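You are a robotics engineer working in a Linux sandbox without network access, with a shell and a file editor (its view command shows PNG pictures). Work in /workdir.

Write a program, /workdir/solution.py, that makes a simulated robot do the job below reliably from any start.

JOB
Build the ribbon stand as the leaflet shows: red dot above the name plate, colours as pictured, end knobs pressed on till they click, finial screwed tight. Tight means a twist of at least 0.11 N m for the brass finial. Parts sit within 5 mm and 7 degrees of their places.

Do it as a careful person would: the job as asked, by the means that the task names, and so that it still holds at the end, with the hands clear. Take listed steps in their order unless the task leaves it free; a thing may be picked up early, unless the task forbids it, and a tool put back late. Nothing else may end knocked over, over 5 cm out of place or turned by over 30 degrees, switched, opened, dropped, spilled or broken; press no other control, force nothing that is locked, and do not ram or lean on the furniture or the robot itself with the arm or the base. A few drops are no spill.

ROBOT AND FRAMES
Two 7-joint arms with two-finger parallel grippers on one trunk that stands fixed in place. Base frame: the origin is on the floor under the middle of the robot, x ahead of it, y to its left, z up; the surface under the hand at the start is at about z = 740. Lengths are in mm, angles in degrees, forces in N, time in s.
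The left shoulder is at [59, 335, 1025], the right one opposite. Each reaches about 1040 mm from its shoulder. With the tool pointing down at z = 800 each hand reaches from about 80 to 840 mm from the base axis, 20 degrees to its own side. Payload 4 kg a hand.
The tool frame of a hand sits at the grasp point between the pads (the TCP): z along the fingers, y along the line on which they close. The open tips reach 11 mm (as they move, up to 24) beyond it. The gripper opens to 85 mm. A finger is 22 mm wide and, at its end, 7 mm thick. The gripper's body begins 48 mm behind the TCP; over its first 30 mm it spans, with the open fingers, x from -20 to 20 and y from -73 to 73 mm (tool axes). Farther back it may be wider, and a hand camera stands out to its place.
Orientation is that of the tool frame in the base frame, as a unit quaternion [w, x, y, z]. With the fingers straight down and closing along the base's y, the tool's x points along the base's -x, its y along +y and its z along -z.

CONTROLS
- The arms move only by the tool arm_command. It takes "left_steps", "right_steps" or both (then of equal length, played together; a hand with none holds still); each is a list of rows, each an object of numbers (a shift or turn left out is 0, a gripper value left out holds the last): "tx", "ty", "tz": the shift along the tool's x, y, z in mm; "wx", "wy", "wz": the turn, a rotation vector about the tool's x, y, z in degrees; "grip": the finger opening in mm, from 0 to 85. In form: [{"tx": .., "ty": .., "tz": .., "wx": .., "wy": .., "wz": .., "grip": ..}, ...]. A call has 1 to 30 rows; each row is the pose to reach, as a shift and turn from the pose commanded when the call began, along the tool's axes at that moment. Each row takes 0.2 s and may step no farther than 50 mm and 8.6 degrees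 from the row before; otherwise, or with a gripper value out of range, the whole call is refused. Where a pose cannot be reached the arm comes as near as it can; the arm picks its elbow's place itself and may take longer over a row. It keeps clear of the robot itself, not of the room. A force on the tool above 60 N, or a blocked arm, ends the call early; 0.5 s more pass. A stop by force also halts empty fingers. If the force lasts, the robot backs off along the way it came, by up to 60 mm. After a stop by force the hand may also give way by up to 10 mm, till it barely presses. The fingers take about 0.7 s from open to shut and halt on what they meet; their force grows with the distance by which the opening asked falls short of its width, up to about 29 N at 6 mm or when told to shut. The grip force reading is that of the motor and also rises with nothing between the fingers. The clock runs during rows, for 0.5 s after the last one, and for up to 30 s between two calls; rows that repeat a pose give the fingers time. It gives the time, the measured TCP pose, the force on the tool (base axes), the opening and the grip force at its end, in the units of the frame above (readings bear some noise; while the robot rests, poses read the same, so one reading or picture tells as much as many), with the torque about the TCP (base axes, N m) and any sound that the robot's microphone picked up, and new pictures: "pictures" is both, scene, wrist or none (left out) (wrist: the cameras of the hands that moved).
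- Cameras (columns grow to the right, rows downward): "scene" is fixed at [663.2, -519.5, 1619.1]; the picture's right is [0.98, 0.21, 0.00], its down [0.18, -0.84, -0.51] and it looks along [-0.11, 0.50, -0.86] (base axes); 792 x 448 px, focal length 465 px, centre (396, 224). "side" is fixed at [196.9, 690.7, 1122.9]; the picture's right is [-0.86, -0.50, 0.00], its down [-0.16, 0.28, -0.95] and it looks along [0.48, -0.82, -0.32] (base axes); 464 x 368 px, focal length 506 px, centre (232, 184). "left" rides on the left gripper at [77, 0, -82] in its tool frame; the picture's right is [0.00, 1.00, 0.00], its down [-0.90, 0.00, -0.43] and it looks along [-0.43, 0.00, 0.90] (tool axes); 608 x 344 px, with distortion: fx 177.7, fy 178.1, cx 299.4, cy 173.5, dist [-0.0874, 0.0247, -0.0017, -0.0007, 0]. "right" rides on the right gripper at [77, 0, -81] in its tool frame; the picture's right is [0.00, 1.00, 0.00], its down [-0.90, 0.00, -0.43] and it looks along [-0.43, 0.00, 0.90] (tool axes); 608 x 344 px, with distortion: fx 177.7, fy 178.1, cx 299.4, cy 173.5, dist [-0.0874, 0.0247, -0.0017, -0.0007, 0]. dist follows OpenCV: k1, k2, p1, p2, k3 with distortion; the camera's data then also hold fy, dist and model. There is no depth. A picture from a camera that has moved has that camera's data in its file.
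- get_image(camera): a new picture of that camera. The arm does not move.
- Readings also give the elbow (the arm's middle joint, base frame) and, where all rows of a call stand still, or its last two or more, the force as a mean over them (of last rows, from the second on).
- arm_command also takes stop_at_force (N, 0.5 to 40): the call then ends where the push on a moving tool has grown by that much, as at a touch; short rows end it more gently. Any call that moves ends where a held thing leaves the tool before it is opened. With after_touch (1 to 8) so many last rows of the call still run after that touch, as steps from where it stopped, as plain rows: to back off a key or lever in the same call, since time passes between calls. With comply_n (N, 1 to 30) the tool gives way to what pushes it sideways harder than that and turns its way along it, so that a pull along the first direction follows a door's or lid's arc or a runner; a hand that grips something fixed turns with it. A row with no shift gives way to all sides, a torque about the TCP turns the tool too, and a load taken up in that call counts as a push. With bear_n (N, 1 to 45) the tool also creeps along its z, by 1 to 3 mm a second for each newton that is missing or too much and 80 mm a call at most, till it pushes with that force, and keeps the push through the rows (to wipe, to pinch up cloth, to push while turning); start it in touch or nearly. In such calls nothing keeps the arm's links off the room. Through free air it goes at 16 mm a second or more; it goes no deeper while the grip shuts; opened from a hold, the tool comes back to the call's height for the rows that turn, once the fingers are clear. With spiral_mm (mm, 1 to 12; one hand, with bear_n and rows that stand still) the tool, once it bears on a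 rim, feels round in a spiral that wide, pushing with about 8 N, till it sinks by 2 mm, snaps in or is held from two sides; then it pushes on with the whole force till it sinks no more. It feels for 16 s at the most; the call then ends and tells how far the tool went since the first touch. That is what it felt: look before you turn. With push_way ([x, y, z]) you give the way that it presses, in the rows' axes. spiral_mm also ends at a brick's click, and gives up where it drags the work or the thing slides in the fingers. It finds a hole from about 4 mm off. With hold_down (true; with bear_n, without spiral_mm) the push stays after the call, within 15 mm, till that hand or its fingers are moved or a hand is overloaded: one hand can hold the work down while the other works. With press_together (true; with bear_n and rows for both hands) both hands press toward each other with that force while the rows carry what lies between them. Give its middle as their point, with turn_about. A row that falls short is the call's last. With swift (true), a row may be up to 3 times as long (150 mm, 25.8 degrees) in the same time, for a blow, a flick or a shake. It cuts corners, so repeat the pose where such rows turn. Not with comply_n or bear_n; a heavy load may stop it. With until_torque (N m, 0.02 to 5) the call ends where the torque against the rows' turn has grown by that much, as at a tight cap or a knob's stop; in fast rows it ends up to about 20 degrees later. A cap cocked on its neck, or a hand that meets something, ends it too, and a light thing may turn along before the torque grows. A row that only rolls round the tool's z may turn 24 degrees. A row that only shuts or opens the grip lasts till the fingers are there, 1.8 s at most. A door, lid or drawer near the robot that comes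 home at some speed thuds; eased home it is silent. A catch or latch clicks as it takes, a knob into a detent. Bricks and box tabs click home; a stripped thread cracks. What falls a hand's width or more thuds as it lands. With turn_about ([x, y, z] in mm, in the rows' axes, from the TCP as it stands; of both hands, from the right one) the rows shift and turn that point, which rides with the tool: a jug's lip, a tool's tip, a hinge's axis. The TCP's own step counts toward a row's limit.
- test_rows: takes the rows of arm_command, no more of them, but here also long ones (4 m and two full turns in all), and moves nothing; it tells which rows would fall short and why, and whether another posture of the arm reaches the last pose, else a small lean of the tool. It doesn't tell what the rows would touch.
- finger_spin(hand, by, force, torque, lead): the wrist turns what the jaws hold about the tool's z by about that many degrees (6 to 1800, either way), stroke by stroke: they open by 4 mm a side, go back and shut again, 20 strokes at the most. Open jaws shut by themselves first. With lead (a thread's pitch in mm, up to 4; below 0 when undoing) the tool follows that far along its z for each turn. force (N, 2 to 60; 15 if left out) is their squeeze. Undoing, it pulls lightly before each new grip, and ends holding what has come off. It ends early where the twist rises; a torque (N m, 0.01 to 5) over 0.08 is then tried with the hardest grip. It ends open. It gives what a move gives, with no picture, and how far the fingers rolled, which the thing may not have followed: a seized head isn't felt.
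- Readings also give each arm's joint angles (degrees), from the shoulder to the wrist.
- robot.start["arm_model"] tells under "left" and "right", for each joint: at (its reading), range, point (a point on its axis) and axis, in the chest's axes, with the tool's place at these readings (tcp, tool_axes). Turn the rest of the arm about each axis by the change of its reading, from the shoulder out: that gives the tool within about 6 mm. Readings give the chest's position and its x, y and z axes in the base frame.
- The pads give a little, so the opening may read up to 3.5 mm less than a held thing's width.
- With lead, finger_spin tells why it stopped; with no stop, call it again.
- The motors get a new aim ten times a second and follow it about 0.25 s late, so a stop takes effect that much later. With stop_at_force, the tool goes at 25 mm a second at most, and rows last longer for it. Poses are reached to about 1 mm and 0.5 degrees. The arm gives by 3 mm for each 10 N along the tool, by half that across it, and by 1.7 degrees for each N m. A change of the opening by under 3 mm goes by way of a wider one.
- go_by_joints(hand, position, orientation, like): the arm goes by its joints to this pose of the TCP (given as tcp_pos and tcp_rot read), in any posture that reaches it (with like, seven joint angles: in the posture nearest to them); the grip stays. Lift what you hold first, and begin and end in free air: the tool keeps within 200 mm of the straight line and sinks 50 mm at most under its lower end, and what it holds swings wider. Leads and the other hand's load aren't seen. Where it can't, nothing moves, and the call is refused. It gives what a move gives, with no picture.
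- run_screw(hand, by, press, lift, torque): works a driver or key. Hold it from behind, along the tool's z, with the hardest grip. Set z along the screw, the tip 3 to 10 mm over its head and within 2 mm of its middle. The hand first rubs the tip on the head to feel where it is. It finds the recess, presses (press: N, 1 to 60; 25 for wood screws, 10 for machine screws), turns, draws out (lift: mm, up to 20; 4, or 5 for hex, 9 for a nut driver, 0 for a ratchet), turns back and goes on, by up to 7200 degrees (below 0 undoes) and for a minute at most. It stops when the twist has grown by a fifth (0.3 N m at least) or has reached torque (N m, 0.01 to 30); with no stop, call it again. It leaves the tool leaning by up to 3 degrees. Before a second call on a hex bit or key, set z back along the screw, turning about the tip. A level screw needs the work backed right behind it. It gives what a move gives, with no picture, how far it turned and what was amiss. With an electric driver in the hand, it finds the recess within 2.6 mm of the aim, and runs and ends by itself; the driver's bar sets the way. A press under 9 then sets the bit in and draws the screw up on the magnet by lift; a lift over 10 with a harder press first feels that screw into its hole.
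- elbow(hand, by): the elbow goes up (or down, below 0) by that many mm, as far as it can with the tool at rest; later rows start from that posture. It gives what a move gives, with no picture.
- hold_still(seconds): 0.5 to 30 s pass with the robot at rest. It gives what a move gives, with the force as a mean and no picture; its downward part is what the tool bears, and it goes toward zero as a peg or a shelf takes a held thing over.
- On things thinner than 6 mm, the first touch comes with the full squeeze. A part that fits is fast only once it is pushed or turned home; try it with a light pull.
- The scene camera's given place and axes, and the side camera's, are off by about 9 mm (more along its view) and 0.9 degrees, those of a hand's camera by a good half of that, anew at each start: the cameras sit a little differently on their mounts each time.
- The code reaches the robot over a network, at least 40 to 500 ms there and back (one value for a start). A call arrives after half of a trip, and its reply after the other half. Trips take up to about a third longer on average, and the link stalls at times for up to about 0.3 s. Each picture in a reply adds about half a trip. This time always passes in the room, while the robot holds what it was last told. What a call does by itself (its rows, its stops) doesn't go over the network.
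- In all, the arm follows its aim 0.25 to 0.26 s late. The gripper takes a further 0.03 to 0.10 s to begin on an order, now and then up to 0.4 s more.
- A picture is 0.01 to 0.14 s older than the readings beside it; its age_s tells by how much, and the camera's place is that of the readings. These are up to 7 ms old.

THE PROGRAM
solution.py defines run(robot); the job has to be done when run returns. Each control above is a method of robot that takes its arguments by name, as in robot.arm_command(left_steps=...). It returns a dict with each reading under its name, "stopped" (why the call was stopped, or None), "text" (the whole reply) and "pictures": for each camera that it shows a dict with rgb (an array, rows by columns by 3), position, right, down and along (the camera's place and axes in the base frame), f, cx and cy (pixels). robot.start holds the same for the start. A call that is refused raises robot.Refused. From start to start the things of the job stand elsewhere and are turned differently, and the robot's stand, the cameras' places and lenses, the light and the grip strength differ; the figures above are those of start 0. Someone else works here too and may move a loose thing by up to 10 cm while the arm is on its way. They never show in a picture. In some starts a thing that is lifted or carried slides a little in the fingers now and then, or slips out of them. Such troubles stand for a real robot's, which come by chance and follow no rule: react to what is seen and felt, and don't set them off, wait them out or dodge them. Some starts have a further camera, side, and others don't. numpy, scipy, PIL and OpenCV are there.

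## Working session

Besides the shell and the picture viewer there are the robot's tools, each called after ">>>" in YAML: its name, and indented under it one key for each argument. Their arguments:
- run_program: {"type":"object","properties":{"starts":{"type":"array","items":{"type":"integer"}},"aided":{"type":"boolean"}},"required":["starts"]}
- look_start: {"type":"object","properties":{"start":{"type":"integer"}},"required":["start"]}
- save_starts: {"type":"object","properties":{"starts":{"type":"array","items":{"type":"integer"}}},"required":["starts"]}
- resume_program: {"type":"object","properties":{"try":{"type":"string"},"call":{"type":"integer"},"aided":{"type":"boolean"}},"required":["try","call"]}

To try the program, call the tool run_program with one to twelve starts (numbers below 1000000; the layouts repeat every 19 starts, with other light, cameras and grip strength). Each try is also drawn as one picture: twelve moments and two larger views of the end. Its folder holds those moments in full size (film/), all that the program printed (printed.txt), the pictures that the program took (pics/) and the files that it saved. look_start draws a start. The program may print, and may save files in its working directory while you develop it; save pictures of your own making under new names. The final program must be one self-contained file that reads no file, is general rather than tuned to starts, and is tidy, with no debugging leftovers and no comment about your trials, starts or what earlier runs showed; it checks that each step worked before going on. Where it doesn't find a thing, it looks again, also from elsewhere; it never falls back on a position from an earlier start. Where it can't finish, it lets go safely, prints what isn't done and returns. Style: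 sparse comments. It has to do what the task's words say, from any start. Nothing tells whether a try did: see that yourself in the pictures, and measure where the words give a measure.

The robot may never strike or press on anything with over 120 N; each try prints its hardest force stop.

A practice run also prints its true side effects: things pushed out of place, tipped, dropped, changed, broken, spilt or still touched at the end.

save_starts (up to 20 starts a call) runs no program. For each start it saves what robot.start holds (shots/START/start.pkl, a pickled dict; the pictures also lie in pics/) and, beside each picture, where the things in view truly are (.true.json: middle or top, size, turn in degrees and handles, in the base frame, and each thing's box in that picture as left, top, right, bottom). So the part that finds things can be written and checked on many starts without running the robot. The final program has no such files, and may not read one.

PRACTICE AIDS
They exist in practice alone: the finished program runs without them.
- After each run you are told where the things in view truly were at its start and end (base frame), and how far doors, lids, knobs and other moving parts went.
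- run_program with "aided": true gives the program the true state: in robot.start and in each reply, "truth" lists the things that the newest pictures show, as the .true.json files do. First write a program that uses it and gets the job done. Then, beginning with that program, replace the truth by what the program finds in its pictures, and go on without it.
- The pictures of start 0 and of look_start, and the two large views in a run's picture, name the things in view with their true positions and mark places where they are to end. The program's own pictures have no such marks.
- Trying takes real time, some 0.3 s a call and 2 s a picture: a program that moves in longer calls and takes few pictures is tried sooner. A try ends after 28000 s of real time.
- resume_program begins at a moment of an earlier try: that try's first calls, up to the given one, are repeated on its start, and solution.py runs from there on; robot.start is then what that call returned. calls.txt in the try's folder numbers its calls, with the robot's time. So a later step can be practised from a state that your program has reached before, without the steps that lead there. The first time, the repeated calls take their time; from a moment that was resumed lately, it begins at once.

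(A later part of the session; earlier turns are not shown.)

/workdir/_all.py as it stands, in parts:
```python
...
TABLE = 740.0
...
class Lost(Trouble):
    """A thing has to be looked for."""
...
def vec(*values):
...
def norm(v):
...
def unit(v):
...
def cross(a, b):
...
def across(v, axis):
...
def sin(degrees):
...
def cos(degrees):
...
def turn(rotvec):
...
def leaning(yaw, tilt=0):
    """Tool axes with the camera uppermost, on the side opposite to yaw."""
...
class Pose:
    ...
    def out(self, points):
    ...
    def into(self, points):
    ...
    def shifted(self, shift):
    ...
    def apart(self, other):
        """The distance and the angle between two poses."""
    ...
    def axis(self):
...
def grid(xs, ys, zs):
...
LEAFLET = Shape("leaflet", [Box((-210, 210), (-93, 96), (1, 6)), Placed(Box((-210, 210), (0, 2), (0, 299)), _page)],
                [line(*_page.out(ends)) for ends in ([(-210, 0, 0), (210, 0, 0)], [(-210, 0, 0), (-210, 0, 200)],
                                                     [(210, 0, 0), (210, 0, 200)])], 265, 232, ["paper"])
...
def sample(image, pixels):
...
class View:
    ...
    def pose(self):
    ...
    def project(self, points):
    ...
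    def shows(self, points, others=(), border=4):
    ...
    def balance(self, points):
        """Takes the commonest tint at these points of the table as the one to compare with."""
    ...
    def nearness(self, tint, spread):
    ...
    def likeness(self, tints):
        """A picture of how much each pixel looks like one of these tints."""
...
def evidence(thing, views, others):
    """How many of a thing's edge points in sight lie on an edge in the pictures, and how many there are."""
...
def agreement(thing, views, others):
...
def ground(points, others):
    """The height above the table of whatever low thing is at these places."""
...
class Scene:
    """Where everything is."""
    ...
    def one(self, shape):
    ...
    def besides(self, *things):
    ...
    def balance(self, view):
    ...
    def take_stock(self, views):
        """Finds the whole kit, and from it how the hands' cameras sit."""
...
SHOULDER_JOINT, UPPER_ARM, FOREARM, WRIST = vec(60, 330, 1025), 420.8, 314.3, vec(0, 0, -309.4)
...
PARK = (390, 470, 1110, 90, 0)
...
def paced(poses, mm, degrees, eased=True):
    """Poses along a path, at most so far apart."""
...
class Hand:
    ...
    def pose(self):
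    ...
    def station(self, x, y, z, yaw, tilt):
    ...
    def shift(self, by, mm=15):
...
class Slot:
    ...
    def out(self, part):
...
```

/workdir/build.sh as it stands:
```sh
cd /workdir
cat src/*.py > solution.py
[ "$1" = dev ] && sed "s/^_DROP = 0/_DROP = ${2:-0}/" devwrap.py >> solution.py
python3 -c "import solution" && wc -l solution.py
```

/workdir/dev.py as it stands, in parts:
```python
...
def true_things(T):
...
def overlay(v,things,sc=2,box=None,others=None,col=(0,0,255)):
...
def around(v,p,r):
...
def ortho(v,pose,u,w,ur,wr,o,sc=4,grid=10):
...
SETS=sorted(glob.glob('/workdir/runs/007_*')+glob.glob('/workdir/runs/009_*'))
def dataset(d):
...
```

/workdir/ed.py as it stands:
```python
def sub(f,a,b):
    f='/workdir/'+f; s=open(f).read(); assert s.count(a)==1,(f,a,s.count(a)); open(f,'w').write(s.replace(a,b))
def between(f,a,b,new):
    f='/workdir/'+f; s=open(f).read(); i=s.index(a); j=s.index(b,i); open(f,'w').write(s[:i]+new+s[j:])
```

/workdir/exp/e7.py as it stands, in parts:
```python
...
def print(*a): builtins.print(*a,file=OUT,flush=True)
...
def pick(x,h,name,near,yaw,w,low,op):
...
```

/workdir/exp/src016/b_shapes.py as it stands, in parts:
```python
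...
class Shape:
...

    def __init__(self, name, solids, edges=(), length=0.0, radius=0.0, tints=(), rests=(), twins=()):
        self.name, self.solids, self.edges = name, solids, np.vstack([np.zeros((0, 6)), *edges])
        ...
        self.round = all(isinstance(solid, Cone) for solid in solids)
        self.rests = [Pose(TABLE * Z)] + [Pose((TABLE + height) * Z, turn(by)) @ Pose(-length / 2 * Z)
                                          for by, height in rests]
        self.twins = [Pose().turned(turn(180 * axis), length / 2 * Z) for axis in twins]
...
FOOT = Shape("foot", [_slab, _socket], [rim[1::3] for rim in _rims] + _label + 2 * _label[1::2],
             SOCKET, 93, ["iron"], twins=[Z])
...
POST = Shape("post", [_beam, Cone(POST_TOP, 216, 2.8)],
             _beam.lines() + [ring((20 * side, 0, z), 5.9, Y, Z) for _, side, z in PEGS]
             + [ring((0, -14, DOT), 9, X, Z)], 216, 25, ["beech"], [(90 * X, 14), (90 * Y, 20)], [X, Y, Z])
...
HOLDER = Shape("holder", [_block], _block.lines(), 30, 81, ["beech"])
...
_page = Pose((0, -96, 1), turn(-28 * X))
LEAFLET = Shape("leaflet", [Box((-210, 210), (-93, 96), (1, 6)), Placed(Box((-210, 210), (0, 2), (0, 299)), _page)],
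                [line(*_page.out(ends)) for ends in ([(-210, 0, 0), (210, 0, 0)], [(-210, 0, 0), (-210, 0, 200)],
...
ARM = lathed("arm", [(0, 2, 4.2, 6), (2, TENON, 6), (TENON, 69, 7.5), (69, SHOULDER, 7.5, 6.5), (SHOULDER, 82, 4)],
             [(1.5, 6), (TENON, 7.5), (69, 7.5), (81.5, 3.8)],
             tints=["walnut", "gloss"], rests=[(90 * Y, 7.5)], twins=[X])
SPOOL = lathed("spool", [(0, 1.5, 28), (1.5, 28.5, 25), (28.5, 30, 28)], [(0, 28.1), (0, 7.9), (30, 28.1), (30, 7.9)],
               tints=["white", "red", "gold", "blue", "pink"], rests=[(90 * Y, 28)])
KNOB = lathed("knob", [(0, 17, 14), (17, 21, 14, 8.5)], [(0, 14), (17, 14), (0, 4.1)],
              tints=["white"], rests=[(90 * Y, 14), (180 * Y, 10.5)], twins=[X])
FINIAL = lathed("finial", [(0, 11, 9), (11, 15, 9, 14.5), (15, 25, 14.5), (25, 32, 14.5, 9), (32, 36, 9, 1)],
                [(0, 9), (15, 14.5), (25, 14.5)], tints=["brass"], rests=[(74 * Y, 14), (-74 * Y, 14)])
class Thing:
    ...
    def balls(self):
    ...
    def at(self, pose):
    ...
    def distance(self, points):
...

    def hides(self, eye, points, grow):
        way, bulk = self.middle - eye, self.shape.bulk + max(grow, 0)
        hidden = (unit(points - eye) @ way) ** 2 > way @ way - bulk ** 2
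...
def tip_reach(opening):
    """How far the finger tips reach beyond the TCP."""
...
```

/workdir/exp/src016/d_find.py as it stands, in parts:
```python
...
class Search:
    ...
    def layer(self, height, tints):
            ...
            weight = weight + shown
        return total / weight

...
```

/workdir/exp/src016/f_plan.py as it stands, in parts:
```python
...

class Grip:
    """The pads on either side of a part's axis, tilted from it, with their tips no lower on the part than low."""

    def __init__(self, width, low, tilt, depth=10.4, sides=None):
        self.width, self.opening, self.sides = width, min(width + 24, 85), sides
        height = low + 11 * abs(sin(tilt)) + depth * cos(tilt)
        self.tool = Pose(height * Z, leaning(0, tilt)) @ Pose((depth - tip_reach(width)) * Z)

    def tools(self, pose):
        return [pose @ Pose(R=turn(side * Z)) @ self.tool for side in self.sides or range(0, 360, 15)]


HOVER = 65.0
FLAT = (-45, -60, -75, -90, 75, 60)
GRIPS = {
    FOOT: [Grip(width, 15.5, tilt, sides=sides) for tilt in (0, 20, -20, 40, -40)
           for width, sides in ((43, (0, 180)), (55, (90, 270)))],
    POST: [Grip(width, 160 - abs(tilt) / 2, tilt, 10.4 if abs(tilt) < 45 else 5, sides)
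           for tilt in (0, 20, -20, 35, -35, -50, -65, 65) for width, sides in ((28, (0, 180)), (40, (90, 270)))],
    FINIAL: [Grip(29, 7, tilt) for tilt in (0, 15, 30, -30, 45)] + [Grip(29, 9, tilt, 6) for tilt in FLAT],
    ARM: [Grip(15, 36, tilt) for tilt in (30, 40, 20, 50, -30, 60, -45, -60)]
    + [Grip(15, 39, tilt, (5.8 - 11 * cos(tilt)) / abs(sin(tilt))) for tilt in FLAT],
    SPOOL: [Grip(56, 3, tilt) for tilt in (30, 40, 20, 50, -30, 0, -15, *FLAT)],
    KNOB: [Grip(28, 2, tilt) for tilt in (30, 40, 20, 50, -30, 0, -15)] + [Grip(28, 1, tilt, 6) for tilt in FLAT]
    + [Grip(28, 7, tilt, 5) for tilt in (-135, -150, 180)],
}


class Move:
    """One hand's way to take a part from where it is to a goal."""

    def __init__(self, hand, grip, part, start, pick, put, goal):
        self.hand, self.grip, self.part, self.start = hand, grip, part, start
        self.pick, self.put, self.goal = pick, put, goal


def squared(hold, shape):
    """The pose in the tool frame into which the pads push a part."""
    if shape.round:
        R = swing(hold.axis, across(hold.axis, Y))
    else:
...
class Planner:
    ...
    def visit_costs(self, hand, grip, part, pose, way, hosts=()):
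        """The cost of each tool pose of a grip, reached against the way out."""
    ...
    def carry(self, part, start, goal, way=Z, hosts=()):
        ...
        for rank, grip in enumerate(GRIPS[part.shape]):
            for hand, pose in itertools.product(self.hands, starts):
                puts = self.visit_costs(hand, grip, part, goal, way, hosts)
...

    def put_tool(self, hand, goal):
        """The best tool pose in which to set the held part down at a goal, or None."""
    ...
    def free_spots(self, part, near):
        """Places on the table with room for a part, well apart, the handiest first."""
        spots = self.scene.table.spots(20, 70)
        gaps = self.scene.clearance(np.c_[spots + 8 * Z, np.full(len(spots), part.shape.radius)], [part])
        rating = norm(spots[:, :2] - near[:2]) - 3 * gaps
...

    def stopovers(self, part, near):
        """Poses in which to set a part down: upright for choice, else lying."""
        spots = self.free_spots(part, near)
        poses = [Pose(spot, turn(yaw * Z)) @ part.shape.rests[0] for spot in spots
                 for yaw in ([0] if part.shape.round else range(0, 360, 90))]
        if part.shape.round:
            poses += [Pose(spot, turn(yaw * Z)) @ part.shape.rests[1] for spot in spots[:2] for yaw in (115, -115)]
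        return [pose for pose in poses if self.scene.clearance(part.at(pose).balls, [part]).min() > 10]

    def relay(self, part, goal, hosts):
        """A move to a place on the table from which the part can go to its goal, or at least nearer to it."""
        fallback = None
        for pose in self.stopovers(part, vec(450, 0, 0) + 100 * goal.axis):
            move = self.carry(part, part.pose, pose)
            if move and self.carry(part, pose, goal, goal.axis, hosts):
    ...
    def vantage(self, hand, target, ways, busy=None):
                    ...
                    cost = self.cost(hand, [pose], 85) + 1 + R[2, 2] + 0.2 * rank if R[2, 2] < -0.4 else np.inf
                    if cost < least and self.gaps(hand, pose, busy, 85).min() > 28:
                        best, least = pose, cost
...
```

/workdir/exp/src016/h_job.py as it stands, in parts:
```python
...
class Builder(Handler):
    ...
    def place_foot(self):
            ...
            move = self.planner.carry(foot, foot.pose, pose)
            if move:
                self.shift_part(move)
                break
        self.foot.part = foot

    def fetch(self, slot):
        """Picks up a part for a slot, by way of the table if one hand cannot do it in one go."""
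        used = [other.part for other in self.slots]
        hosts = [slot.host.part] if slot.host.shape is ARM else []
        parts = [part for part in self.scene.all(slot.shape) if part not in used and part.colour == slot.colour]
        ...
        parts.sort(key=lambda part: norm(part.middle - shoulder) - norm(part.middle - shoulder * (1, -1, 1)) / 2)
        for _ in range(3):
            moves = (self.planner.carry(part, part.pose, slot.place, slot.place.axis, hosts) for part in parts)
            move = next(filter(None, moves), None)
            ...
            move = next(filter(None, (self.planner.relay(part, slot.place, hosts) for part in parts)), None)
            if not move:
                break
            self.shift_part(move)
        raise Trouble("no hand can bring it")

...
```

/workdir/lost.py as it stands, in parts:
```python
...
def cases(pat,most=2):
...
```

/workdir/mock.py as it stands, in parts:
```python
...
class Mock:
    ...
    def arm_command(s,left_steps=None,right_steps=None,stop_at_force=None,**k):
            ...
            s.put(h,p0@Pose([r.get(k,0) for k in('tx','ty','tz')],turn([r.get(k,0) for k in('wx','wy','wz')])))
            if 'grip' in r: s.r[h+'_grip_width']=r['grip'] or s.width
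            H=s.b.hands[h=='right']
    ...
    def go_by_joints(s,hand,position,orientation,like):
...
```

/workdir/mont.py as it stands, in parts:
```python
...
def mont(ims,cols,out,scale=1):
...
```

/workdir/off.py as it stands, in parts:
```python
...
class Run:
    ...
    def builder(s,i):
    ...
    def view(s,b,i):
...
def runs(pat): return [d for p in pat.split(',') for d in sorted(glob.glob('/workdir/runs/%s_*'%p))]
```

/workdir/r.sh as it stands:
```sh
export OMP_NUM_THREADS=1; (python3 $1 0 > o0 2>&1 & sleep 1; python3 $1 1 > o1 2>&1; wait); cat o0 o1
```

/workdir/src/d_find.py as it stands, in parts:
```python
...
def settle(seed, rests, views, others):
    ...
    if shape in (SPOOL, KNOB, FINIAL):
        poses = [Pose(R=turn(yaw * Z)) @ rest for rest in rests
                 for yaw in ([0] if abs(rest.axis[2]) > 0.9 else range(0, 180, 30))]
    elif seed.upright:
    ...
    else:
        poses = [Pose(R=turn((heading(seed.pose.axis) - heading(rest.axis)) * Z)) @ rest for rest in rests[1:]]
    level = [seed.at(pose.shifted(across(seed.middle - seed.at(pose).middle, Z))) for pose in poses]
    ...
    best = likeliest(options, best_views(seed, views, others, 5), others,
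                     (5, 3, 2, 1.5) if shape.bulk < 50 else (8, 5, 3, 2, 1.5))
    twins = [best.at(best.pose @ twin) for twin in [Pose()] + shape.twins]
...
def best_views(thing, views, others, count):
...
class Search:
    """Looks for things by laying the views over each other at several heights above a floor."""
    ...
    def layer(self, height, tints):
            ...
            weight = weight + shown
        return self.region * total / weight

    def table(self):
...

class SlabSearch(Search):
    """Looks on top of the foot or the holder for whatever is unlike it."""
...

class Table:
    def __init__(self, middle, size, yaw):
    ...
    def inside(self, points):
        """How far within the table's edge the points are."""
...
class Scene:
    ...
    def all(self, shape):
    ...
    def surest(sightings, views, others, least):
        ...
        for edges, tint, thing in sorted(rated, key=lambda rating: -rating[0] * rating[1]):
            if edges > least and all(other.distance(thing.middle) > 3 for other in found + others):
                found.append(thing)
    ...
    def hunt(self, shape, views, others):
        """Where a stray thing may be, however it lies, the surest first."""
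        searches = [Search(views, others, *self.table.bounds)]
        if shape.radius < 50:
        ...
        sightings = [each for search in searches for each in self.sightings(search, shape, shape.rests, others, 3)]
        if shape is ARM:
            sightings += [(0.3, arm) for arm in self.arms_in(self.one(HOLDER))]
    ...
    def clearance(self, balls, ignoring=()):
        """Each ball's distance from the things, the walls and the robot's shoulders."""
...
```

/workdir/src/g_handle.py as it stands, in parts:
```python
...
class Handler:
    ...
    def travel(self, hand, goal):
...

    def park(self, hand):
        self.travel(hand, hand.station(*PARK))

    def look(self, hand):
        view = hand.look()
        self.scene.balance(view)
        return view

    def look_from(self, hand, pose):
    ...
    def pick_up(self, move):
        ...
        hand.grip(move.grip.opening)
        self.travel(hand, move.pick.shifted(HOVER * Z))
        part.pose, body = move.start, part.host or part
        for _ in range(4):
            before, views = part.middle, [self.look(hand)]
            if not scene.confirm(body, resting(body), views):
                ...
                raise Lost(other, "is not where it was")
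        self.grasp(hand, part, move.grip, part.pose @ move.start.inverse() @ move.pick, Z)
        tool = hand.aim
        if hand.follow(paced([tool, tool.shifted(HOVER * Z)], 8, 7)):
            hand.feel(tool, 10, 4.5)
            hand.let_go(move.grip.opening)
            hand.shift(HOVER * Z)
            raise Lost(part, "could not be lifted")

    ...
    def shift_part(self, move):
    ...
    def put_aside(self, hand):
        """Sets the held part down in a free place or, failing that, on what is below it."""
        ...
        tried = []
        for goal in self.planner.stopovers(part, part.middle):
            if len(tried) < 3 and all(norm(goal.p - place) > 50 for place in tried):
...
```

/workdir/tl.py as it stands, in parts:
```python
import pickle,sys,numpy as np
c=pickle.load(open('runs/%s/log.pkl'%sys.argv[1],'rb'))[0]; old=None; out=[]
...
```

View /workdir/v/a.png

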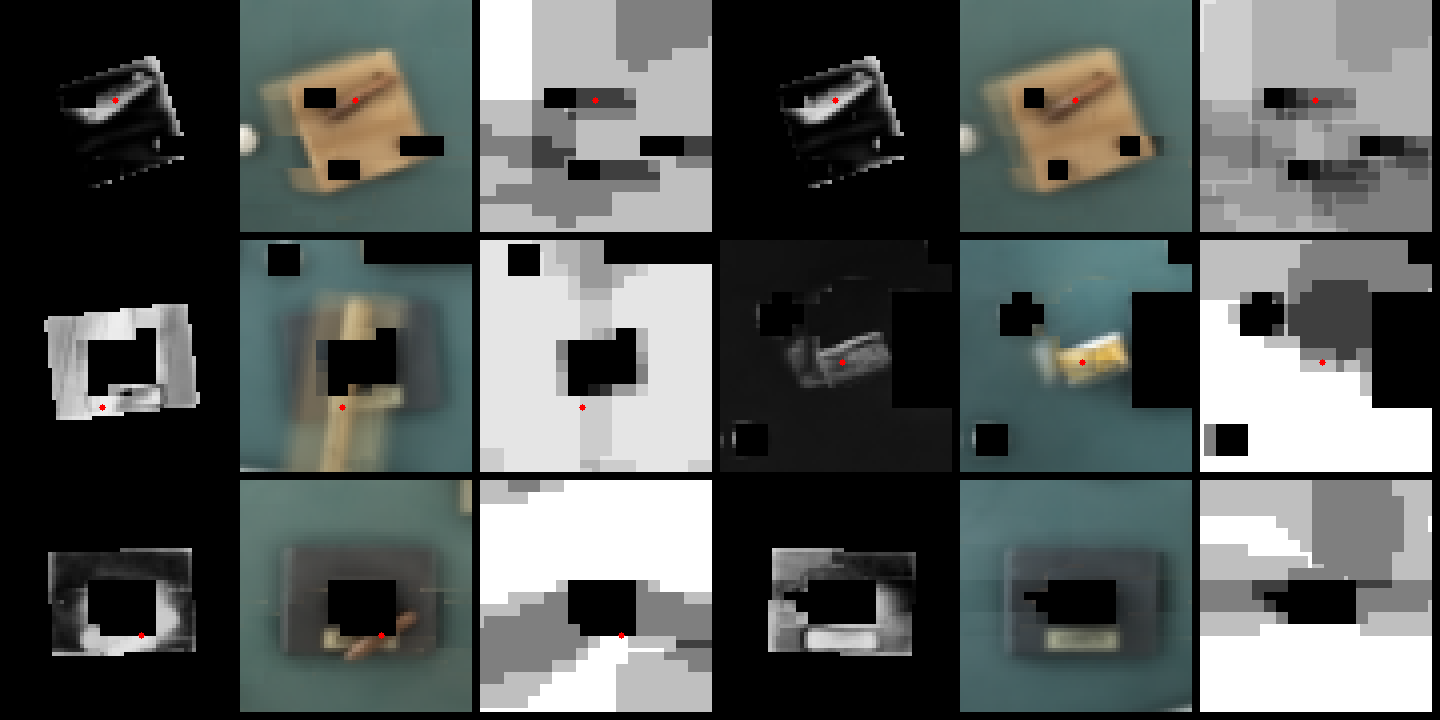

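```bash
cd /workdir && cat > t2.py <<'E'
from ed import *
F='src/d_find.py'
between(F,'class SlabSearch','class Table:','''class Hunt(Search):
    """Looks on the table, or on top of the foot or the holder, also for whatever is unlike it."""

    def __init__(self, views, screens, table, base=None):
        if base:
            slab = base.shape.solids[0]
            super().__init__(views, screens, base.pose.p - 200, base.pose.p + 200, 2 * slab.half[2])
            self.region = slab.distance(base.pose.into(self.cells + 5 * Z)) < 0
        else:
            super().__init__(views, screens, *table.bounds)
            self.region = table.inside(self.cells) > 0
        self.spots, self.unlike = self.cells[self.region][::7] + self.floor * Z, {}

    def picture(self, view, tints):
        if view not in self.unlike:
            spots = self.spots[view.shows(self.spots, self.screens)]
            usual = np.median(sample(view.tint, view.project(spots)), 0) if len(spots) else np.zeros(3)
            self.unlike[view] = 1 - view.nearness(usual, (0.09, 0.1, SP))
        return self.unlike[view] * (BASE + (1 - BASE) * view.likeness(tints))


import os; SP, BASE = map(float, os.environ.get('HP', '0.6 0.3').split())
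''')
sub(F,'self.spots, self.unlike = self.cells[self.region][::7] + self.floor * Z','self.spots, self.unlike = self.cells[self.region][::7] + (self.floor + 1) * Z')
sub(F,'return self.region * total / weight','return total / weight')
between(F,'        searches = [Search(views, others, *self','        if shape is ARM:','''        bases = [other for other in others if other.shape in (FOOT, HOLDER) and shape.radius < 50]
        sightings = [each for base in [None] + bases for each in
                     self.sightings(Hunt(views, others, self.table, base), shape, shape.rests, others, 3 if base else 6)]
''')
sub(F,'''@ rest for rest in rests[1:]]''','''@ rest for rest in rests
                 if rest.axis[2] < 0.9]''')
sub('src/b_shapes.py','''rests=(), twins=()):''','''rests=(), twins=(), stands=True):''')
sub('src/b_shapes.py','''        self.rests = [Pose(TABLE * Z)] + [Pose((TABLE + height) * Z, turn(by)) @ Pose(-length / 2 * Z)
                                          for by, height in rests]''','''        self.rests = [Pose(TABLE * Z)] if stands else []
        self.rests += [Pose((TABLE + height) * Z, turn(by)) @ Pose(-length / 2 * Z) for by, height in rests]''')
sub('src/b_shapes.py','''rests=[(90 * Y, 7.5)], twins=[X])''','''rests=[(90 * Y, 7.5)], twins=[X], stands=False)''')
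E
python3 t2.py
cat > hunt.py <<'E'
from lost import *
k=int(sys.argv[1]); ok=0
for n,(name,b,sh,V,C,T) in enumerate(cases('016')):
    if n%2!=k or not T or 'start4:' in name: continue
    S=b.scene; out=[]
    for f in S.hunt(sh,V,S.things)[:4]:
        a=agreement(f,best_views(f,V,S.things,5),S.things)
        e=min([norm(f.middle-t['centre']) for t in T],default=99)
        out.append(('T%.0f '%e if e<15 else 'f')+'%.2f'%a)
    if not out or out[0][:3] not in('T0 ','T1 ','T2 '): print(name[4:],sh.name,len(V),[(list(map(int,t['centre'])),t['tilt']) for t in T],*out,flush=True)
E
for hp in "0.6 0.3" "0.5 0" "0.8 0.6"; do echo == $hp; HP=$hp sh r.sh hunt.py | sort; done
```

```text
== 0.6 0.3
start16:510 knob 4 [([533, -76, 754], 87)] T4 0.65
start1:190 arm 4 [([476, 444, 748], 90)] T5 0.72 f0.45 f0.35
start1:604 knob 4 [([366, 185, 754], 90)] T5 0.79 f0.41 f0.28
start3:214 spool 4 [([308, -188, 755], 0)] f0.46 f0.51 f0.40 f0.59
start3:245 spool 4 [([310, -191, 755], 0)] f0.43 f0.53 f0.42 f0.37
start3:411 knob 4 [([649, -122, 754], 90)] T3 0.64 f0.58
start7:333 spool 5 [([252, -284, 768], 90)] f0.57 f0.48 T8 0.43 f0.53
start7:368 spool 13 [([252, -284, 768], 90)] T4 0.55 f0.37 f0.31 f0.44
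start7:63 post 4 [([452, 21, 760], 90)] T3 0.50
== 0.5 0
start10:132 arm 4 [([523, 290, 778], 90)] T12 0.41 f0.38 f0.43 f0.38
start16:510 knob 4 [([533, -76, 754], 87)] T4 0.65 f0.39
start1:190 arm 4 [([476, 444, 748], 90)] T5 0.72 f0.41 f0.35 f0.34
start1:604 knob 4 [([366, 185, 754], 90)] T5 0.79 f0.41 f0.27
start3:411 knob 4 [([649, -122, 754], 90)] T3 0.64 f0.34
start7:333 spool 5 [([252, -284, 768], 90)] f0.55 T8 0.43 f0.48 f0.46
start7:368 spool 13 [([252, -284, 768], 90)] T4 0.55 f0.31 f0.32 f0.43
start7:63 post 4 [([452, 21, 760], 90)] T3 0.50
== 0.8 0.6
start10:132 arm 4 [([523, 290, 778], 90)] f0.43 T1 0.44 f0.42 f0.31
start16:510 knob 4 [([533, -76, 754], 87)] T4 0.66
start1:190 arm 4 [([476, 444, 748], 90)] T5 0.72 f0.45
start1:604 knob 4 [([366, 185, 754], 90)] T5 0.79 f0.52 f0.38 f0.49
start3:214 spool 4 [([308, -188, 755], 0)] f0.46 f0.51 f0.58 f0.40
start3:245 spool 4 [([310, -191, 755], 0)] f0.43 f0.53 f0.42 f0.57
start3:411 knob 4 [([649, -122, 754], 90)] T3 0.64 f0.58 f0.55
start7:333 spool 5 [([252, -284, 768], 90)] f0.57 f0.50 f0.53 T8 0.43
start7:368 spool 13 [([252, -284, 768], 90)] T4 0.54 f0.47 f0.37 f0.44
start7:63 post 4 [([452, 21, 760], 90)] T3 0.50
```

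```bash
cd /workdir && sed -i "s/not in('T0 ','T1 ','T2 ')/not in('T0 ','T1 ','T2 ','T3 ','T4 ','T5 ')/" hunt.py; for hp in "0.6 0.12" "0.6 0"; do echo == $hp; HP=$hp sh r.sh hunt.py | sort; done
cat > t.py <<'E'
from lost import *
ims=[]
for name,b,sh,V,C,T in cases('016'):
    if name[4:] not in('start3:214','start7:333'): continue
    S=b.scene; print(S.table.pose.p-[*S.table.half,0])
    for f in S.hunt(sh,V,S.things)[:4]:
        bv=best_views(f,V,S.things,5); print(f.middle,f.pose.axis,np.round(evidence(f,bv,S.things)))
        ims.append(overlay(bv[0],[f],4,around(bv[0],f.middle,35),S.things))
mont(ims,4,'v/a.png')
E
python3 t.py
```

```text
== 0.6 0.12
start7:333 spool 5 [([252, -284, 768], 90)] f0.57 T8 0.43 f0.48 f0.53
== 0.6 0
start10:132 arm 4 [([523, 290, 778], 90)] T12 0.41 f0.38 f0.43 f0.38
start7:333 spool 5 [([252, -284, 768], 90)] f0.55 T8 0.43 f0.48 f0.46
[ 240. -720.  740.]
[ 313.91 -177.28  766.73] [ 0.44  0.86 -0.26] [106. 228.]
[627.92 152.72 767.53] [0.93 0.25 0.28] [195. 384.]
[665.11  29.92 767.4 ] [0.95 0.26 0.16] [155. 384.]
[557.32  -5.43 780.89] [1.   0.   0.02] [238. 405.]
[ 240. -628.  740.]
[693.77 112.61 767.38] [0.97 0.01 0.23] [319. 559.]
[692.51 201.83 767.12] [0.96 0.01 0.26] [181. 376.]
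[ 260.02 -285.94  767.9 ] [-0.88  0.47 -0.02] [ 54. 127.]
[693.56 -57.4  767.46] [ 0.93 -0.01  0.36] [231. 439.]
```

View /workdir/v/a.png

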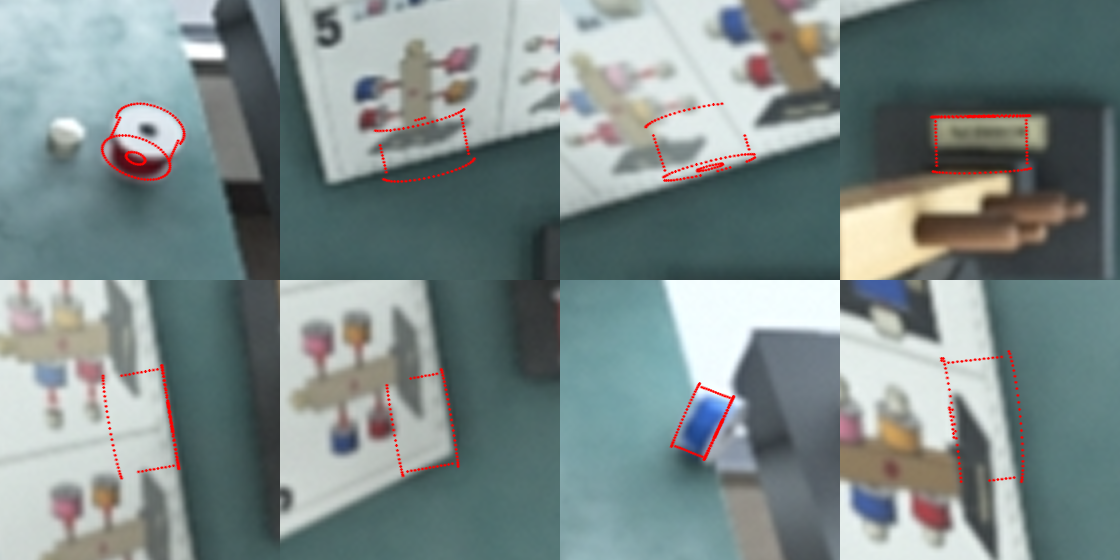

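```bash
cd /workdir && cat > t2.py <<'E'
from ed import *
F='src/d_find.py'
sub(F,'(0.09, 0.1, SP))','(0.09, 0.1, 0.6))')
sub(F,'(BASE + (1 - BASE) * view.likeness(tints))','(0.12 + 0.88 * view.likeness(tints))')
sub(F,"import os; SP, BASE = map(float, os.environ.get('HP', '0.6 0.3').split())\n",'')
sub(F,'if shape.bulk < 50 else','if shape.bulk < 30 else')
sub(F,'''            if edges > least and all(other.distance(thing.middle) > 3 for other in found + others):''','''            if edges > least and not any(thing.cuts(other) for other in found + others if other is not thing.host):''')
sub('src/b_shapes.py','''    def hides(self, eye, points, grow):
        way, bulk''','''    def cuts(self, other):
        return other.distance(self.middle) < 3 or np.mean(other.distance(self.balls[:, :3]) < -5) > 0.1

    def hides(self, eye, points, grow):
        way, bulk''')
sub('src/b_shapes.py','(0, 2), (0, 299)','(0, 40), (0, 299)')

F='src/f_plan.py'
between(F,'class Grip:','def squared(','''class Grip:
    """A tool pose on a part, which may be turned about the part's axis to any of the sides."""

    def __init__(self, width, tool, sides=None, slack=24):
        self.width, self.tool, self.sides, self.opening = width, tool, sides, min(width + slack, 85)

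    def tools(self, pose):
        return [pose @ Pose(R=turn(side * Z)) @ self.tool for side in self.sides or range(0, 360, 15)]


def astride(width, low, tilt, depth=10.4, sides=None):
    """The pads on either side of the axis, tilted from it, with their tips no lower on the part than low."""
    height = low + 11 * abs(sin(tilt)) + depth * cos(tilt)
    return Grip(width, Pose(height * Z, leaning(0, tilt)) @ Pose((depth - tip_reach(width)) * Z), sides)


def pinches(width, heights, depths, sides=None, endwise=False):
    """Close-fitting grips from all around, across the axis or on the two ends."""
    turns = [turn(90 * X), turn(-90 * X)] if endwise else [leaning(0, tilt) for tilt in range(0, 360, 18)]
    return [Grip(width, Pose(height * Z, R) @ Pose((aside, 0, depth - tip_reach(width))), sides, 9)
            for height in heights for depth in depths for R in turns for aside in ((0, 9, -9) if endwise else [0])]


HOVER = 65.0
FLAT = (-45, -60, -75, -90, 75, 60)
GRIPS = {
    FOOT: [astride(width, 15.5, tilt, sides=sides) for tilt in (0, 20, -20, 40, -40)
           for width, sides in ((43, (0, 180)), (55, (90, 270)))],
    POST: [astride(width, 160 - abs(tilt) / 2, tilt, 10.4 if abs(tilt) < 45 else 5, sides)
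           for tilt in (0, 20, -20, 35, -35, -50, -65, 65) for width, sides in ((28, (0, 180)), (40, (90, 270)))],
    FINIAL: [astride(29, 7, tilt) for tilt in (0, 15, 30, -30, 45)] + [astride(29, 9, tilt, 6) for tilt in FLAT],
    ARM: [astride(15, 36, tilt) for tilt in (30, 40, 20, 50, -30, 60, -45, -60)]
    + [astride(15, 39, tilt, (5.8 - 11 * cos(tilt)) / abs(sin(tilt))) for tilt in FLAT],
    SPOOL: [astride(56, 3, tilt) for tilt in (30, 40, 20, 50, -30, 0, -15, *FLAT)],
    KNOB: [astride(28, 2, tilt) for tilt in (30, 40, 20, 50, -30, 0, -15)] + [astride(28, 1, tilt, 6) for tilt in FLAT]
    + [astride(28, 7, tilt, 5) for tilt in (-135, -150, 180)],
}
PINCHES = {
    POST: pinches(28, (100, 60, 145), [6], (0, 180)) + pinches(40, (100, 60, 145), [6], (90, 270)),
    FINIAL: pinches(29, [20], [5]),
    ARM: pinches(15, (40, 55, 70), (4.5, 0)) + pinches(12, (6, 17), (4.5, 0)),
    SPOOL: pinches(56, [15], (9, 3)) + pinches(30, [15], (3, -12), endwise=True),
    KNOB: pinches(28, [9], (5, 0)) + pinches(21, [10.5], (7, -1), endwise=True),
}


class Move:
    """One hand's way to take a part from where it is, first along out, to a goal."""

    def __init__(self, hand, grip, part, start, pick, put=None, goal=None, out=Z):
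        self.hand, self.grip, self.part, self.start = hand, grip, part, start
        self.pick, self.put, self.goal, self.out = pick, put, goal, out


''')
sub(F,'''            for hand, pose in itertools.product(self.hands, starts):''','''            for hand, pose in itertools.product([hand for hand in self.hands if hand.side * way[1] > -0.5], starts):''')
sub(F,'''    def put_tool(self''','''    def extraction(self, part):
        """A move that only gets a part out of a tight place, or None."""
        best, least = None, np.inf
        snug = min(self.scene.clearance(part.balls, [part]).min(), 0) - 0.5
        for grip, hand in itertools.product(PINCHES[part.shape], self.hands):
            for tool in grip.tools(part.pose):
                if tool.axis[2] > -0.3 or abs(tool.R[2, 1]) > 0.55 or not self.bites(part, tool, grip.width) \\
                        or self.cost(hand, [tool], grip.opening, [part]) >= least:
                    continue
                for out in (Z, unit(Z - tool.axis), -tool.axis, unit(across(-tool.axis, Z) + 0.25 * Z)):
                    shifts = [d * out for d in (0, 8, 20, 40, HOVER)]
                    cost = self.cost(hand, [tool.shifted(shift) for shift in shifts], grip.opening, [part]) \\
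                        + norm(across(part.middle - tool.p, tool.axis)) / 60 + abs(tool.R[2, 1])
                    swept = np.vstack([part.at(part.pose.shifted(shift)).balls for shift in shifts])
                    if cost < least and self.scene.clearance(swept, [part]).min() > snug:
                        best, least = Move(hand, grip, part, part.pose, tool, out=out), cost
        return best

    @staticmethod
    def bites(part, tool, width):
        """Whether the pads would meet the part well within their rims."""
        pad = grid(np.linspace(-8, 8, 9), [width / 2], tip_reach(width) - np.arange(1, 22, 2))
        gaps = part.distance(tool.out(pad)).reshape(9, -1)
        return gaps[:, 1:].min() < 0.1

    def put_tool(self''')
between(F,'    def stopovers(','    def relay(','''    def stopovers(self, part, near):
        """Poses in which to set a part down: upright for choice, else lying."""
        spots, shape, poses = self.free_spots(part, near), part.shape, []
        for rest in shape.rests:
            if abs(rest.axis[2]) > 0.9:
                poses += [Pose(spot, turn(yaw * Z)) @ rest for spot in spots
                          for yaw in ([0] if shape.round else range(0, 360, 90))]
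            else:
                poses += [Pose(spot, turn(yaw * Z)) @ rest @ Pose(R=turn(roll * Z)) for spot in spots[:3]
                          for yaw in (115, -115, 180, 50, -50) for roll in ([0] if shape.round else (0, 180))]
        return [pose for pose in poses if self.scene.clearance(part.at(pose).balls, [part]).min() > 10
                and self.scene.table.inside(part.at(pose).balls[:, :3]).min() > 20]

''')
sub(F,'''                    if cost < least and self.gaps(hand, pose, busy, 85).min() > 28:''','''                    uncrossed = hand.side * (pose.out(WRIST) - hand.other.pose.out(WRIST))[1] > 0
                    if cost < least and uncrossed and self.gaps(hand, pose, busy, 85).min() > 28:''')
F='src/g_handle.py'
sub(F,'self.travel(hand, move.pick.shifted(HOVER * Z))','self.travel(hand, move.pick.shifted(HOVER * move.out))')
sub(F,'@ move.pick, Z)','@ move.pick, move.out)')
sub(F,'paced([tool, tool.shifted(HOVER * Z)], 8, 7)','paced([tool, tool.shifted(HOVER * move.out)], 8, 7)')
sub(F,'''            hand.shift(HOVER * Z)
            raise Lost(part, "could not be lifted")''','''            hand.shift(HOVER * move.out)
            raise Lost(part, "could not be lifted")''')
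F='src/h_job.py'
sub(F,'''        for _ in range(3):
            moves = (''','''        for _ in range(4):
            moves = (''')
sub(F,'''            if not move:
                break
            self.shift_part(move)
''','''            if move:
                self.shift_part(move)
                continue
            move = next(filter(None, map(self.planner.extraction, parts)), None)
            if not move:
                break
            self.pick_up(move)
            self.put_aside(move.hand)
''')
E
python3 t2.py
cat > t.py <<'E'
from off import *
for s,P in ((7,(663,18,768)),(10,(683,102,747)),(15,(459,177,748)),(16,(533,-76,754)),(17,(628,63,759)))[int(sys.argv[1])::2]:
    R=Run('016_start%d'%s); n=len(R.looks)-1; b=R.builder(n); P=vec(*P)
    part=min(b.scene.things,key=lambda t:norm(t.middle-P)); t=time.time()
    m=b.planner.extraction(part); print(s,part,'%.1fs'%(time.time()-t),m and (m.hand.name,m.grip.width,m.pick.p,m.pick.axis,m.pick.R[:,1],m.out,b.scene.clearance(m.hand.balls(m.pick,m.grip.opening),[part]).min()))
    slot=[x for x in b.slots if x.shape is part.shape and not x.part][0]; t=time.time(); print(b.planner.relay(part,slot.place,[]),time.time()-t)
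E
sh r.sh t.py; sh r.sh hunt.py
```

```text
7 blue spool 0.3s ('right', 56, array([656.45,   4.93, 777.77]), array([ 0.38,  0.76, -0.53]), array([-0.86,  0.08, -0.5 ]), array([0., 0., 1.]), np.float64(8.906067747893047))
None 12.460186004638672
15 arm 0.6s ('left', 15, array([479.27, 197.93, 767.16]), array([-0.02, -0.02, -1.  ]), array([ 0.73, -0.68, -0.  ]), array([0., 0., 1.]), np.float64(2.841775576751999))
None 2.5114715099334717
17 arm 0.8s None
None 3.087883710861206
10 arm 0.7s ('left', 12, array([668.85,  84.99, 769.79]), array([-0.03, -0.03, -1.  ]), array([ 0.77, -0.64,  0.  ]), array([0., 0., 1.]), np.float64(23.583955584558126))
None 2.1586101055145264
16 knob 0.4s ('left', 21, array([515.75, -81.65, 772.62]), array([ 0.68,  0.23, -0.7 ]), array([-0.43,  0.89, -0.12]), array([0., 0., 1.]), np.float64(12.298924456181243))
None 7.254045009613037
start7:333 spool 5 [([252, -284, 768], 90)] T8 0.39 f0.27 f0.54
```

```bash
cd /workdir && cat > t2.py <<'E'
from ed import *
F='src/f_plan.py'
between(F,'        pad = grid(','    def put_tool','''        gaps = [part.distance(tool.out(grid(np.linspace(-half, half, 12), [width / 2], tip_reach(width) - backs))).min()
                for half, backs in ((7, np.arange(4, 22, 1.5)), (12, np.arange(-1, 38, 1.5)))]
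        return np.abs(gaps).max() < 0.1

''')
sub(F,'+ abs(tool.R[2, 1])\n','+ 2 * abs(tool.R[2, 1]) + 1 + tool.axis[2]\n')
E
python3 t2.py
cat > cover.py <<'E'
from off import *
k=int(sys.argv[1]); rng=np.random.default_rng(k); res=collections.Counter(); bad=[]
for d in (runs('013')+['/workdir/runs/016_start%d'%s for s in(1,3,9,12,16,13)])[k::2]:
    R=Run(d); seen=set()
    for i,(who,slot) in R.who.items():
        if who!='mount' or slot in seen or slot in('foot','post'): continue
        seen.add(slot); b=R.builder(i); H=[h for h in b.hands if h.load]
        if not H: continue
        part=H[0].load; H[0].load=None; S=b.scene; j=max(j for j in R.who if j<i and R.who[j][0]=='pick_up')
        a=vec(*R.looks[j]['readings'][H[0].name+'_tcp_pos']); e=part.middle; others=S.besides(part)
        for rep in range(2):
          for _ in range(50):
            p=(a+rng.random()*(e-a)+rng.normal(0,55,3))*(1,1,0); sh=part.shape
            lying=rng.random()<{ARM:1,FINIAL:1,KNOB:.5,SPOOL:.35}[sh]
            rest=[r for r in sh.rests if (abs(r.axis[2])<.9)==lying][-1]
            part.pose=Pose(p,turn(rng.uniform(0,360)*Z))@rest; g=ground(part.middle,others)
            if g not in(0,12,30): continue
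            part.pose=part.pose.shifted(g*Z)
            gap=lambda:min(o.distance(part.balls[:,:3]+(.6*Z)).min() for o in others)
            if gap()<0 or S.table.inside(p)<10: continue
            if lying and g==0 and sh is not FINIAL:
                step=2*cross(part.pose.axis,Z)
                for _ in range(int(rng.exponential(25))):
                    part.pose=part.pose.shifted(step)
                    if gap()<0 or S.table.inside(part.middle)<10: part.pose=part.pose.shifted(-step); break
            break
          std=any(b.planner.visit_costs(h,g_,part,part.pose,Z).min()<np.inf for g_ in GRIPS[sh] for h in b.hands)
          r='std' if std else 'ext' if b.planner.extraction(part) else 'NONE'; res[sh.name,r]+=1
          if r=='NONE':
              f=b.foot.part; bad.append((d,i,sh.name,part.pose.p,part.pose.R)); print(d[-8:],sh.name,(part.middle-f.pose.p).round(),part.pose.axis.round(1),str(min(others,key=lambda o:o.distance(part.middle))),'leaf %.0f'%S.one(LEAFLET).distance(part.middle))
print(sorted(res.items())); pickle.dump(bad,open('/tmp/bad%d.pkl'%k,'wb'))
E
time sh r.sh cover.py
```

```text
_start14 arm [-74. 193.  38.] [-0.4  0.9  0. ] holder leaf 221
_start14 arm [-39.  76.   8.] [0.9 0.3 0. ] foot leaf 168
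3_start2 arm [-64.   8.   8.] [0. 1. 0.] foot leaf 222
3_start6 arm [67.  3.  7.] [-0.2 -1.   0. ] foot leaf 142
6_start9 arm [-33. 112.   8.] [ 0.7 -0.7  0. ] foot leaf 168
[(('arm', 'NONE'), 5), (('arm', 'ext'), 13), (('arm', 'std'), 30), (('finial', 'std'), 12), (('knob', 'ext'), 5), (('knob', 'std'), 37), (('spool', 'ext'), 1), (('spool', 'std'), 47)]
6_start3 arm [-59. 167.  37.] [-0.6  0.8  0. ] holder leaf 150
_start13 arm [ 64. -36.   8.] [ 0. -1.  0.] foot leaf 93
_start13 arm [27. 89.  8.] [ 0.9 -0.3  0. ] foot leaf 118
[(('arm', 'NONE'), 3), (('arm', 'ext'), 16), (('arm', 'std'), 27), (('finial', 'std'), 12), (('knob', 'ext'), 3), (('knob', 'std'), 29), (('spool', 'std'), 36)]
real	0m32.202s
user	1m1.506s
sys	0m0.225s
```

```bash
cd /workdir && cat > t2.py <<'E'
from ed import *
F='src/f_plan.py'
sub(F,"pinches(12, (6, 17), (4.5, 0)),","pinches(12, (6, 17), (4.5, 0))\n    + pinches(82, [41], (4.5, 2), endwise=True),")
between(F,'    def extraction(','    @staticmethod\n    def bites','''    def extraction(self, part):
        """A move that only gets a part out of a tight place, or None."""
        best, least = None, np.inf
        snug = min(self.scene.clearance(part.balls, [part]).min(), 0) - 0.5
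        holds = [(grip, tool) for grip in PINCHES[part.shape] for tool in grip.tools(part.pose)
                 if tool.axis[2] < -0.3 and abs(tool.R[2, 1]) < 0.55 and self.bites(part, tool, grip.width)]
        for (grip, tool), hand in itertools.product(holds, self.hands):
            awkward = norm(across(part.middle - tool.p, tool.axis)) / 60 + 2 * abs(tool.R[2, 1]) + tool.axis[2] \\
                + (grip.width - grip.opening) / 2
            if awkward + self.cost(hand, [tool], grip.opening, [part]) >= least:
                continue
            for out in (Z, unit(Z - tool.axis), -tool.axis, unit(across(-tool.axis, Z) + 0.25 * Z)):
                shifts = [d * out for d in (0, 8, 20, 40, HOVER)]
                cost = awkward + self.cost(hand, [tool.shifted(shift) for shift in shifts], grip.opening, [part])
                swept = np.vstack([part.at(part.pose.shifted(shift)).balls for shift in shifts])
                if cost < least and self.scene.clearance(swept, [part]).min() > snug:
                    best, least = Move(hand, grip, part, part.pose, tool, out=out), cost
        return best

''')
sub(F,'''        gaps = self.scene.clearance(np.c_[spots + 8 * Z, np.full(len(spots), part.shape.radius)], [part])''','''        radius = np.clip(45, part.shape.radius, part.shape.bulk)
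        gaps = self.scene.clearance(np.c_[spots + 8 * Z, np.full(len(spots), radius)], [part])''')
F='src/g_handle.py'
sub(F,'self.planner.stopovers(part, part.middle)','self.planner.stopovers(part, (part.middle + (450, 150 * hand.side, 0)) / 2)')
sub(F,'''    def park(self, hand):
        self.travel(hand, hand.station(*PARK))
''','''    def park(self, hand):
        try:
            self.travel(hand, hand.station(*PARK))
        except Trouble:
            if hand.load or hand.pose.p[2] < PARK[2] - 30:
                raise
            hand.go_by_joints(hand.station(*PARK))
''')
sub('mock.py',"r['grip'] or s.width","s.width if r['grip'] in(0,getattr(s,'width',0)-4) else r['grip']")
E
python3 t2.py; sh r.sh cover.py | cut -c1-200; sh r.sh mock.py | cut -c1-200
cat > stock.py <<'E'
from off import *
k=int(sys.argv[1])
for d in SETS[k::2]:
    V,T,m,lf=dataset(d); S=Scene()
    for v in V: S.balance(v)
    try: S.take_stock(V); print(d[-2:],'%.1f'%max(min(norm(t.middle-u.middle) for u in S.things if u.shape is t.shape and u.colour==t.colour) for t in T),end='; ')
    except Trouble as e: print(d,e)
import os
for d in runs(os.environ.get('RUNS','016'))[k::2]:
    R=Run(d); b=R.builder(0); V=[R.view(b,i) for i in range(10)]; S=b.scene
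    T=true_things({tuple(t['centre']):t for i in range(10) for t in R.looks[i]['truth']}.values())
    try: S.take_stock(V); print(d[-2:],'%.1f'%max([min(norm(t.middle-u.middle)+(0 if t.shape not in(FOOT,POST) else t.pose.apart(u.pose)[1]) for u in S.things if u.shape is t.shape and u.colour==t.colour) for t in T],default=-1),end='; ')
    except Trouble as e: print(d,e)
E
sh r.sh stock.py
```

```text
3_start6 arm [67.  3.  7.] [-0.2 -1.   0. ] foot leaf 142
6_start9 arm [-33. 112.   8.] [ 0.7 -0.7  0. ] foot leaf 168
[(('arm', 'NONE'), 2), (('arm', 'ext'), 16), (('arm', 'std'), 30), (('finial', 'std'), 12), (('knob', 'ext'), 5), (('knob', 'std'), 37), (('spool', 'ext'), 1), (('spool', 'std'), 47)]
_start13 arm [ 64. -36.   8.] [ 0. -1.  0.] foot leaf 93
[(('arm', 'NONE'), 1), (('arm', 'ext'), 18), (('arm', 'std'), 27), (('finial', 'std'), 12), (('knob', 'ext'), 3), (('knob', 'std'), 29), (('spool', 'std'), 36)]
0 OK cpu 12 sim 775 calls 257 pics 89 Rfo3 v(597,-40,-90) Lpo0 Rfi0 Rar0 Lar0 Rar0 Lar0 Lsp0 Rsp0 Lsp0 Rsp0 Lkn0 Rkn0 Lkn0 Rkn0
2 OK cpu 10 sim 751 calls 247 pics 86 Lpo0 Rfi0 Lar0 Rar0 Lar0 Rar0 Rsp0 Lsp0 Rsp0 Lsp0 Rkn0 Lkn0 Rkn0 Lkn0
4 OK cpu 12 sim 777 calls 259 pics 89 Lfo3 v(579,35,-90) Lpo0 Lfi0 Rar0 Lar0 Rar0 Lar0 Lsp0 Rsp0 Lsp0 Rsp0 Lkn0 Rkn0 Lkn0 Rkn0
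6 OK cpu 13 sim 793 calls 262 pics 89 Lfo0 v(506,15,90) Lpo0 Lfi0 Lar0 Rar0 Lar0 Rar0 Rsp0 Lsp0 Rsp0 Lsp0 Rkn0 Lkn0 Rkn0 Lkn0
8 OK cpu 14 sim 784 calls 249 pics 86 Rpo0 Rfi0 Lar0 Rar1 Lar0 Rar1 Rsp1 Lsp0 Rsp1 Lsp0 Rkn3 Lkn0 Rkn3 Lkn0
10 OK cpu 12 sim 785 calls 262 pics 89 Lfo2 v(546,25,90) Lpo0 Rfi0 Lar0 Rar0 Lar0 Rar0 Rsp0 Lsp0 Rsp0 Lsp0 Rkn0 Lkn0 Rkn0 Lkn0
12 OK cpu 11 sim 764 calls 250 pics 86 Lpo0 Rfi0 Rar0 Lar0 Rar0 Lar0 Lsp1 Rsp0 Lsp0 Rsp0 Lkn0 Rkn0 Lkn0 Rkn0
14 OK cpu 11 sim 799 calls 258 pics 86 Lpo0 Rfi0 Lar0 Rar0 Lar1 Rar0 Rsp0 Lsp1 Rsp0 Lsp0 Rkn0 Lkn0 Rkn0 Lkn0
16 OK cpu 11 sim 756 calls 248 pics 86 Lpo3 Rfi0 Lar0 Rar0 Lar0 Rar0 Rsp0 Lsp0 Rsp0 Lsp0 Rkn0 Lkn0 Rkn0 Lkn0
1 OK cpu 10 sim 784 calls 260 pics 89 Lfo0 v(518,65,90) Lpo0 Rfi0 Lar0 Rar0 Lar1 Rar0 Rsp0 Lsp1 Rsp0 Lsp0 Rkn0 Lkn0 Rkn0 Lkn0
3 OK cpu 10 sim 794 calls 259 pics 89 Rpo0 Rfi0 Lar0 Rar0 Lar0 Rar0 Rsp0 Rsp0 v Lsp0 Rsp0 Lsp0 Rkn0 Lkn0 Rkn0 Lkn0
5 OK cpu 13 sim 812 calls 267 pics 89 Lfo0 v(487,16,-90) Rpo0 Lfi0 Rar0 Lar0 Rar0 Lar0 Lsp0 Rsp0 Lsp0 Rsp0 Lkn0 Rkn0 Lkn0 Rkn0
7 OK cpu 13 sim 770 calls 255 pics 89 Lfo0 v(581,112,-90) Lpo0 Lfi1 Rar0 Lar0 Rar0 Lar0 Lsp0 Rsp0 Lsp0 Rsp0 Lkn0 Rkn0 Lkn0 Rkn0
9 OK cpu 11 sim 756 calls 248 pics 86 Lpo0 Lfi1 Rar0 Lar0 Rar0 Lar0 Lsp0 Rsp0 Lsp0 Rsp0 Lkn0 Rkn0 Lkn0 Rkn0
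11 OK cpu 10 sim 758 calls 250 pics 86 Lpo0 Lfi1 Lar0 Rar0 Lar0 Rar0 Rsp0 Lsp0 Rsp0 Lsp0 Rkn0 Lkn0 Rkn0 Lkn0
13 OK cpu 11 sim 779 calls 257 pics 89 Lfo0 v(562,71,-90) Lpo2 Rfi0 Rar0 Lar0 Rar0 Lar0 Lsp0 Rsp0 Lsp0 Rsp0 Lkn0 Rkn0 Lkn0 Rkn0
15 OK cpu 12 sim 786 calls 259 pics 89 Rfo0 v(493,-43,-90) Lpo0 Rfi1 Rar0 Lar0 Rar0 Lar0 Lsp0 Rsp0 Lsp0 Rsp0 Lkn0 Rkn0 Lkn0 Rkn0
17 OK cpu 11 sim 781 calls 259 pics 89 Lfo2 v(595,44,90) Lpo0 Lfi0 Lar0 Rar0 Lar0 Rar0 Rsp0 Lsp0 Rsp0 Lsp0 Rkn0 Lkn0 Rkn0 Lkn0
12 2.2; 21 1.1; 24 1.2; 38 1.1; 44 1.9; 47 1.2; 49 1.3; 52 1.8; 54 1.4; t1 0.8; 11 1.2; 13 1.3; 16 2.6; t3 2.0; t7 1.1; 20 0.8; 22 1.0; 27 1.1; 42 1.8; 45 0.9; 48 1.8; 51 1.3; 53 1.6; 55 1.1; 10 2.1; 12 2.2; 15 1.0; 17 1.2; t4 1.4; t9 1.5; 
```

```bash
cd /workdir && cat > t.py <<'E'
from off import *
ims=[]
for d in ('013_start18','013_start6'):
    R=Run(d); b=R.builder(12); L=b.scene.one(LEAFLET); page=L.pose@_all._page
    pts=page.out(grid(np.linspace(-200,200,9),[-1],np.linspace(5,140,4)))
    best=None
    for i in range(0,40):
        v=R.view(b,i); sc=v.shows(pts,R.builder(max(i,10)).scene.things).mean()**6*cv2.contourArea(cv2.convexHull(np.float32(v.project(pts))))
        if best is None or sc>best[0]: best=sc,v
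    ims.append(ortho(best[1],page,X,Z,(-210,210),(0,145),np.zeros(3),2.5,1000))
mont(ims,1,'v/a.png')
E
python3 t.py; sh build.sh dev 0.28
```

```text
1968 solution.pyTraceback (most recent call last):
  File "/workdir/t.py", line 4, in <module>
    R=Run(d); b=R.builder(12); L=b.scene.one(LEAFLET); page=L.pose@_all._page
                                                                   ^^^^
NameError: name '_all' is not defined. Did you mean: 'all'?
```

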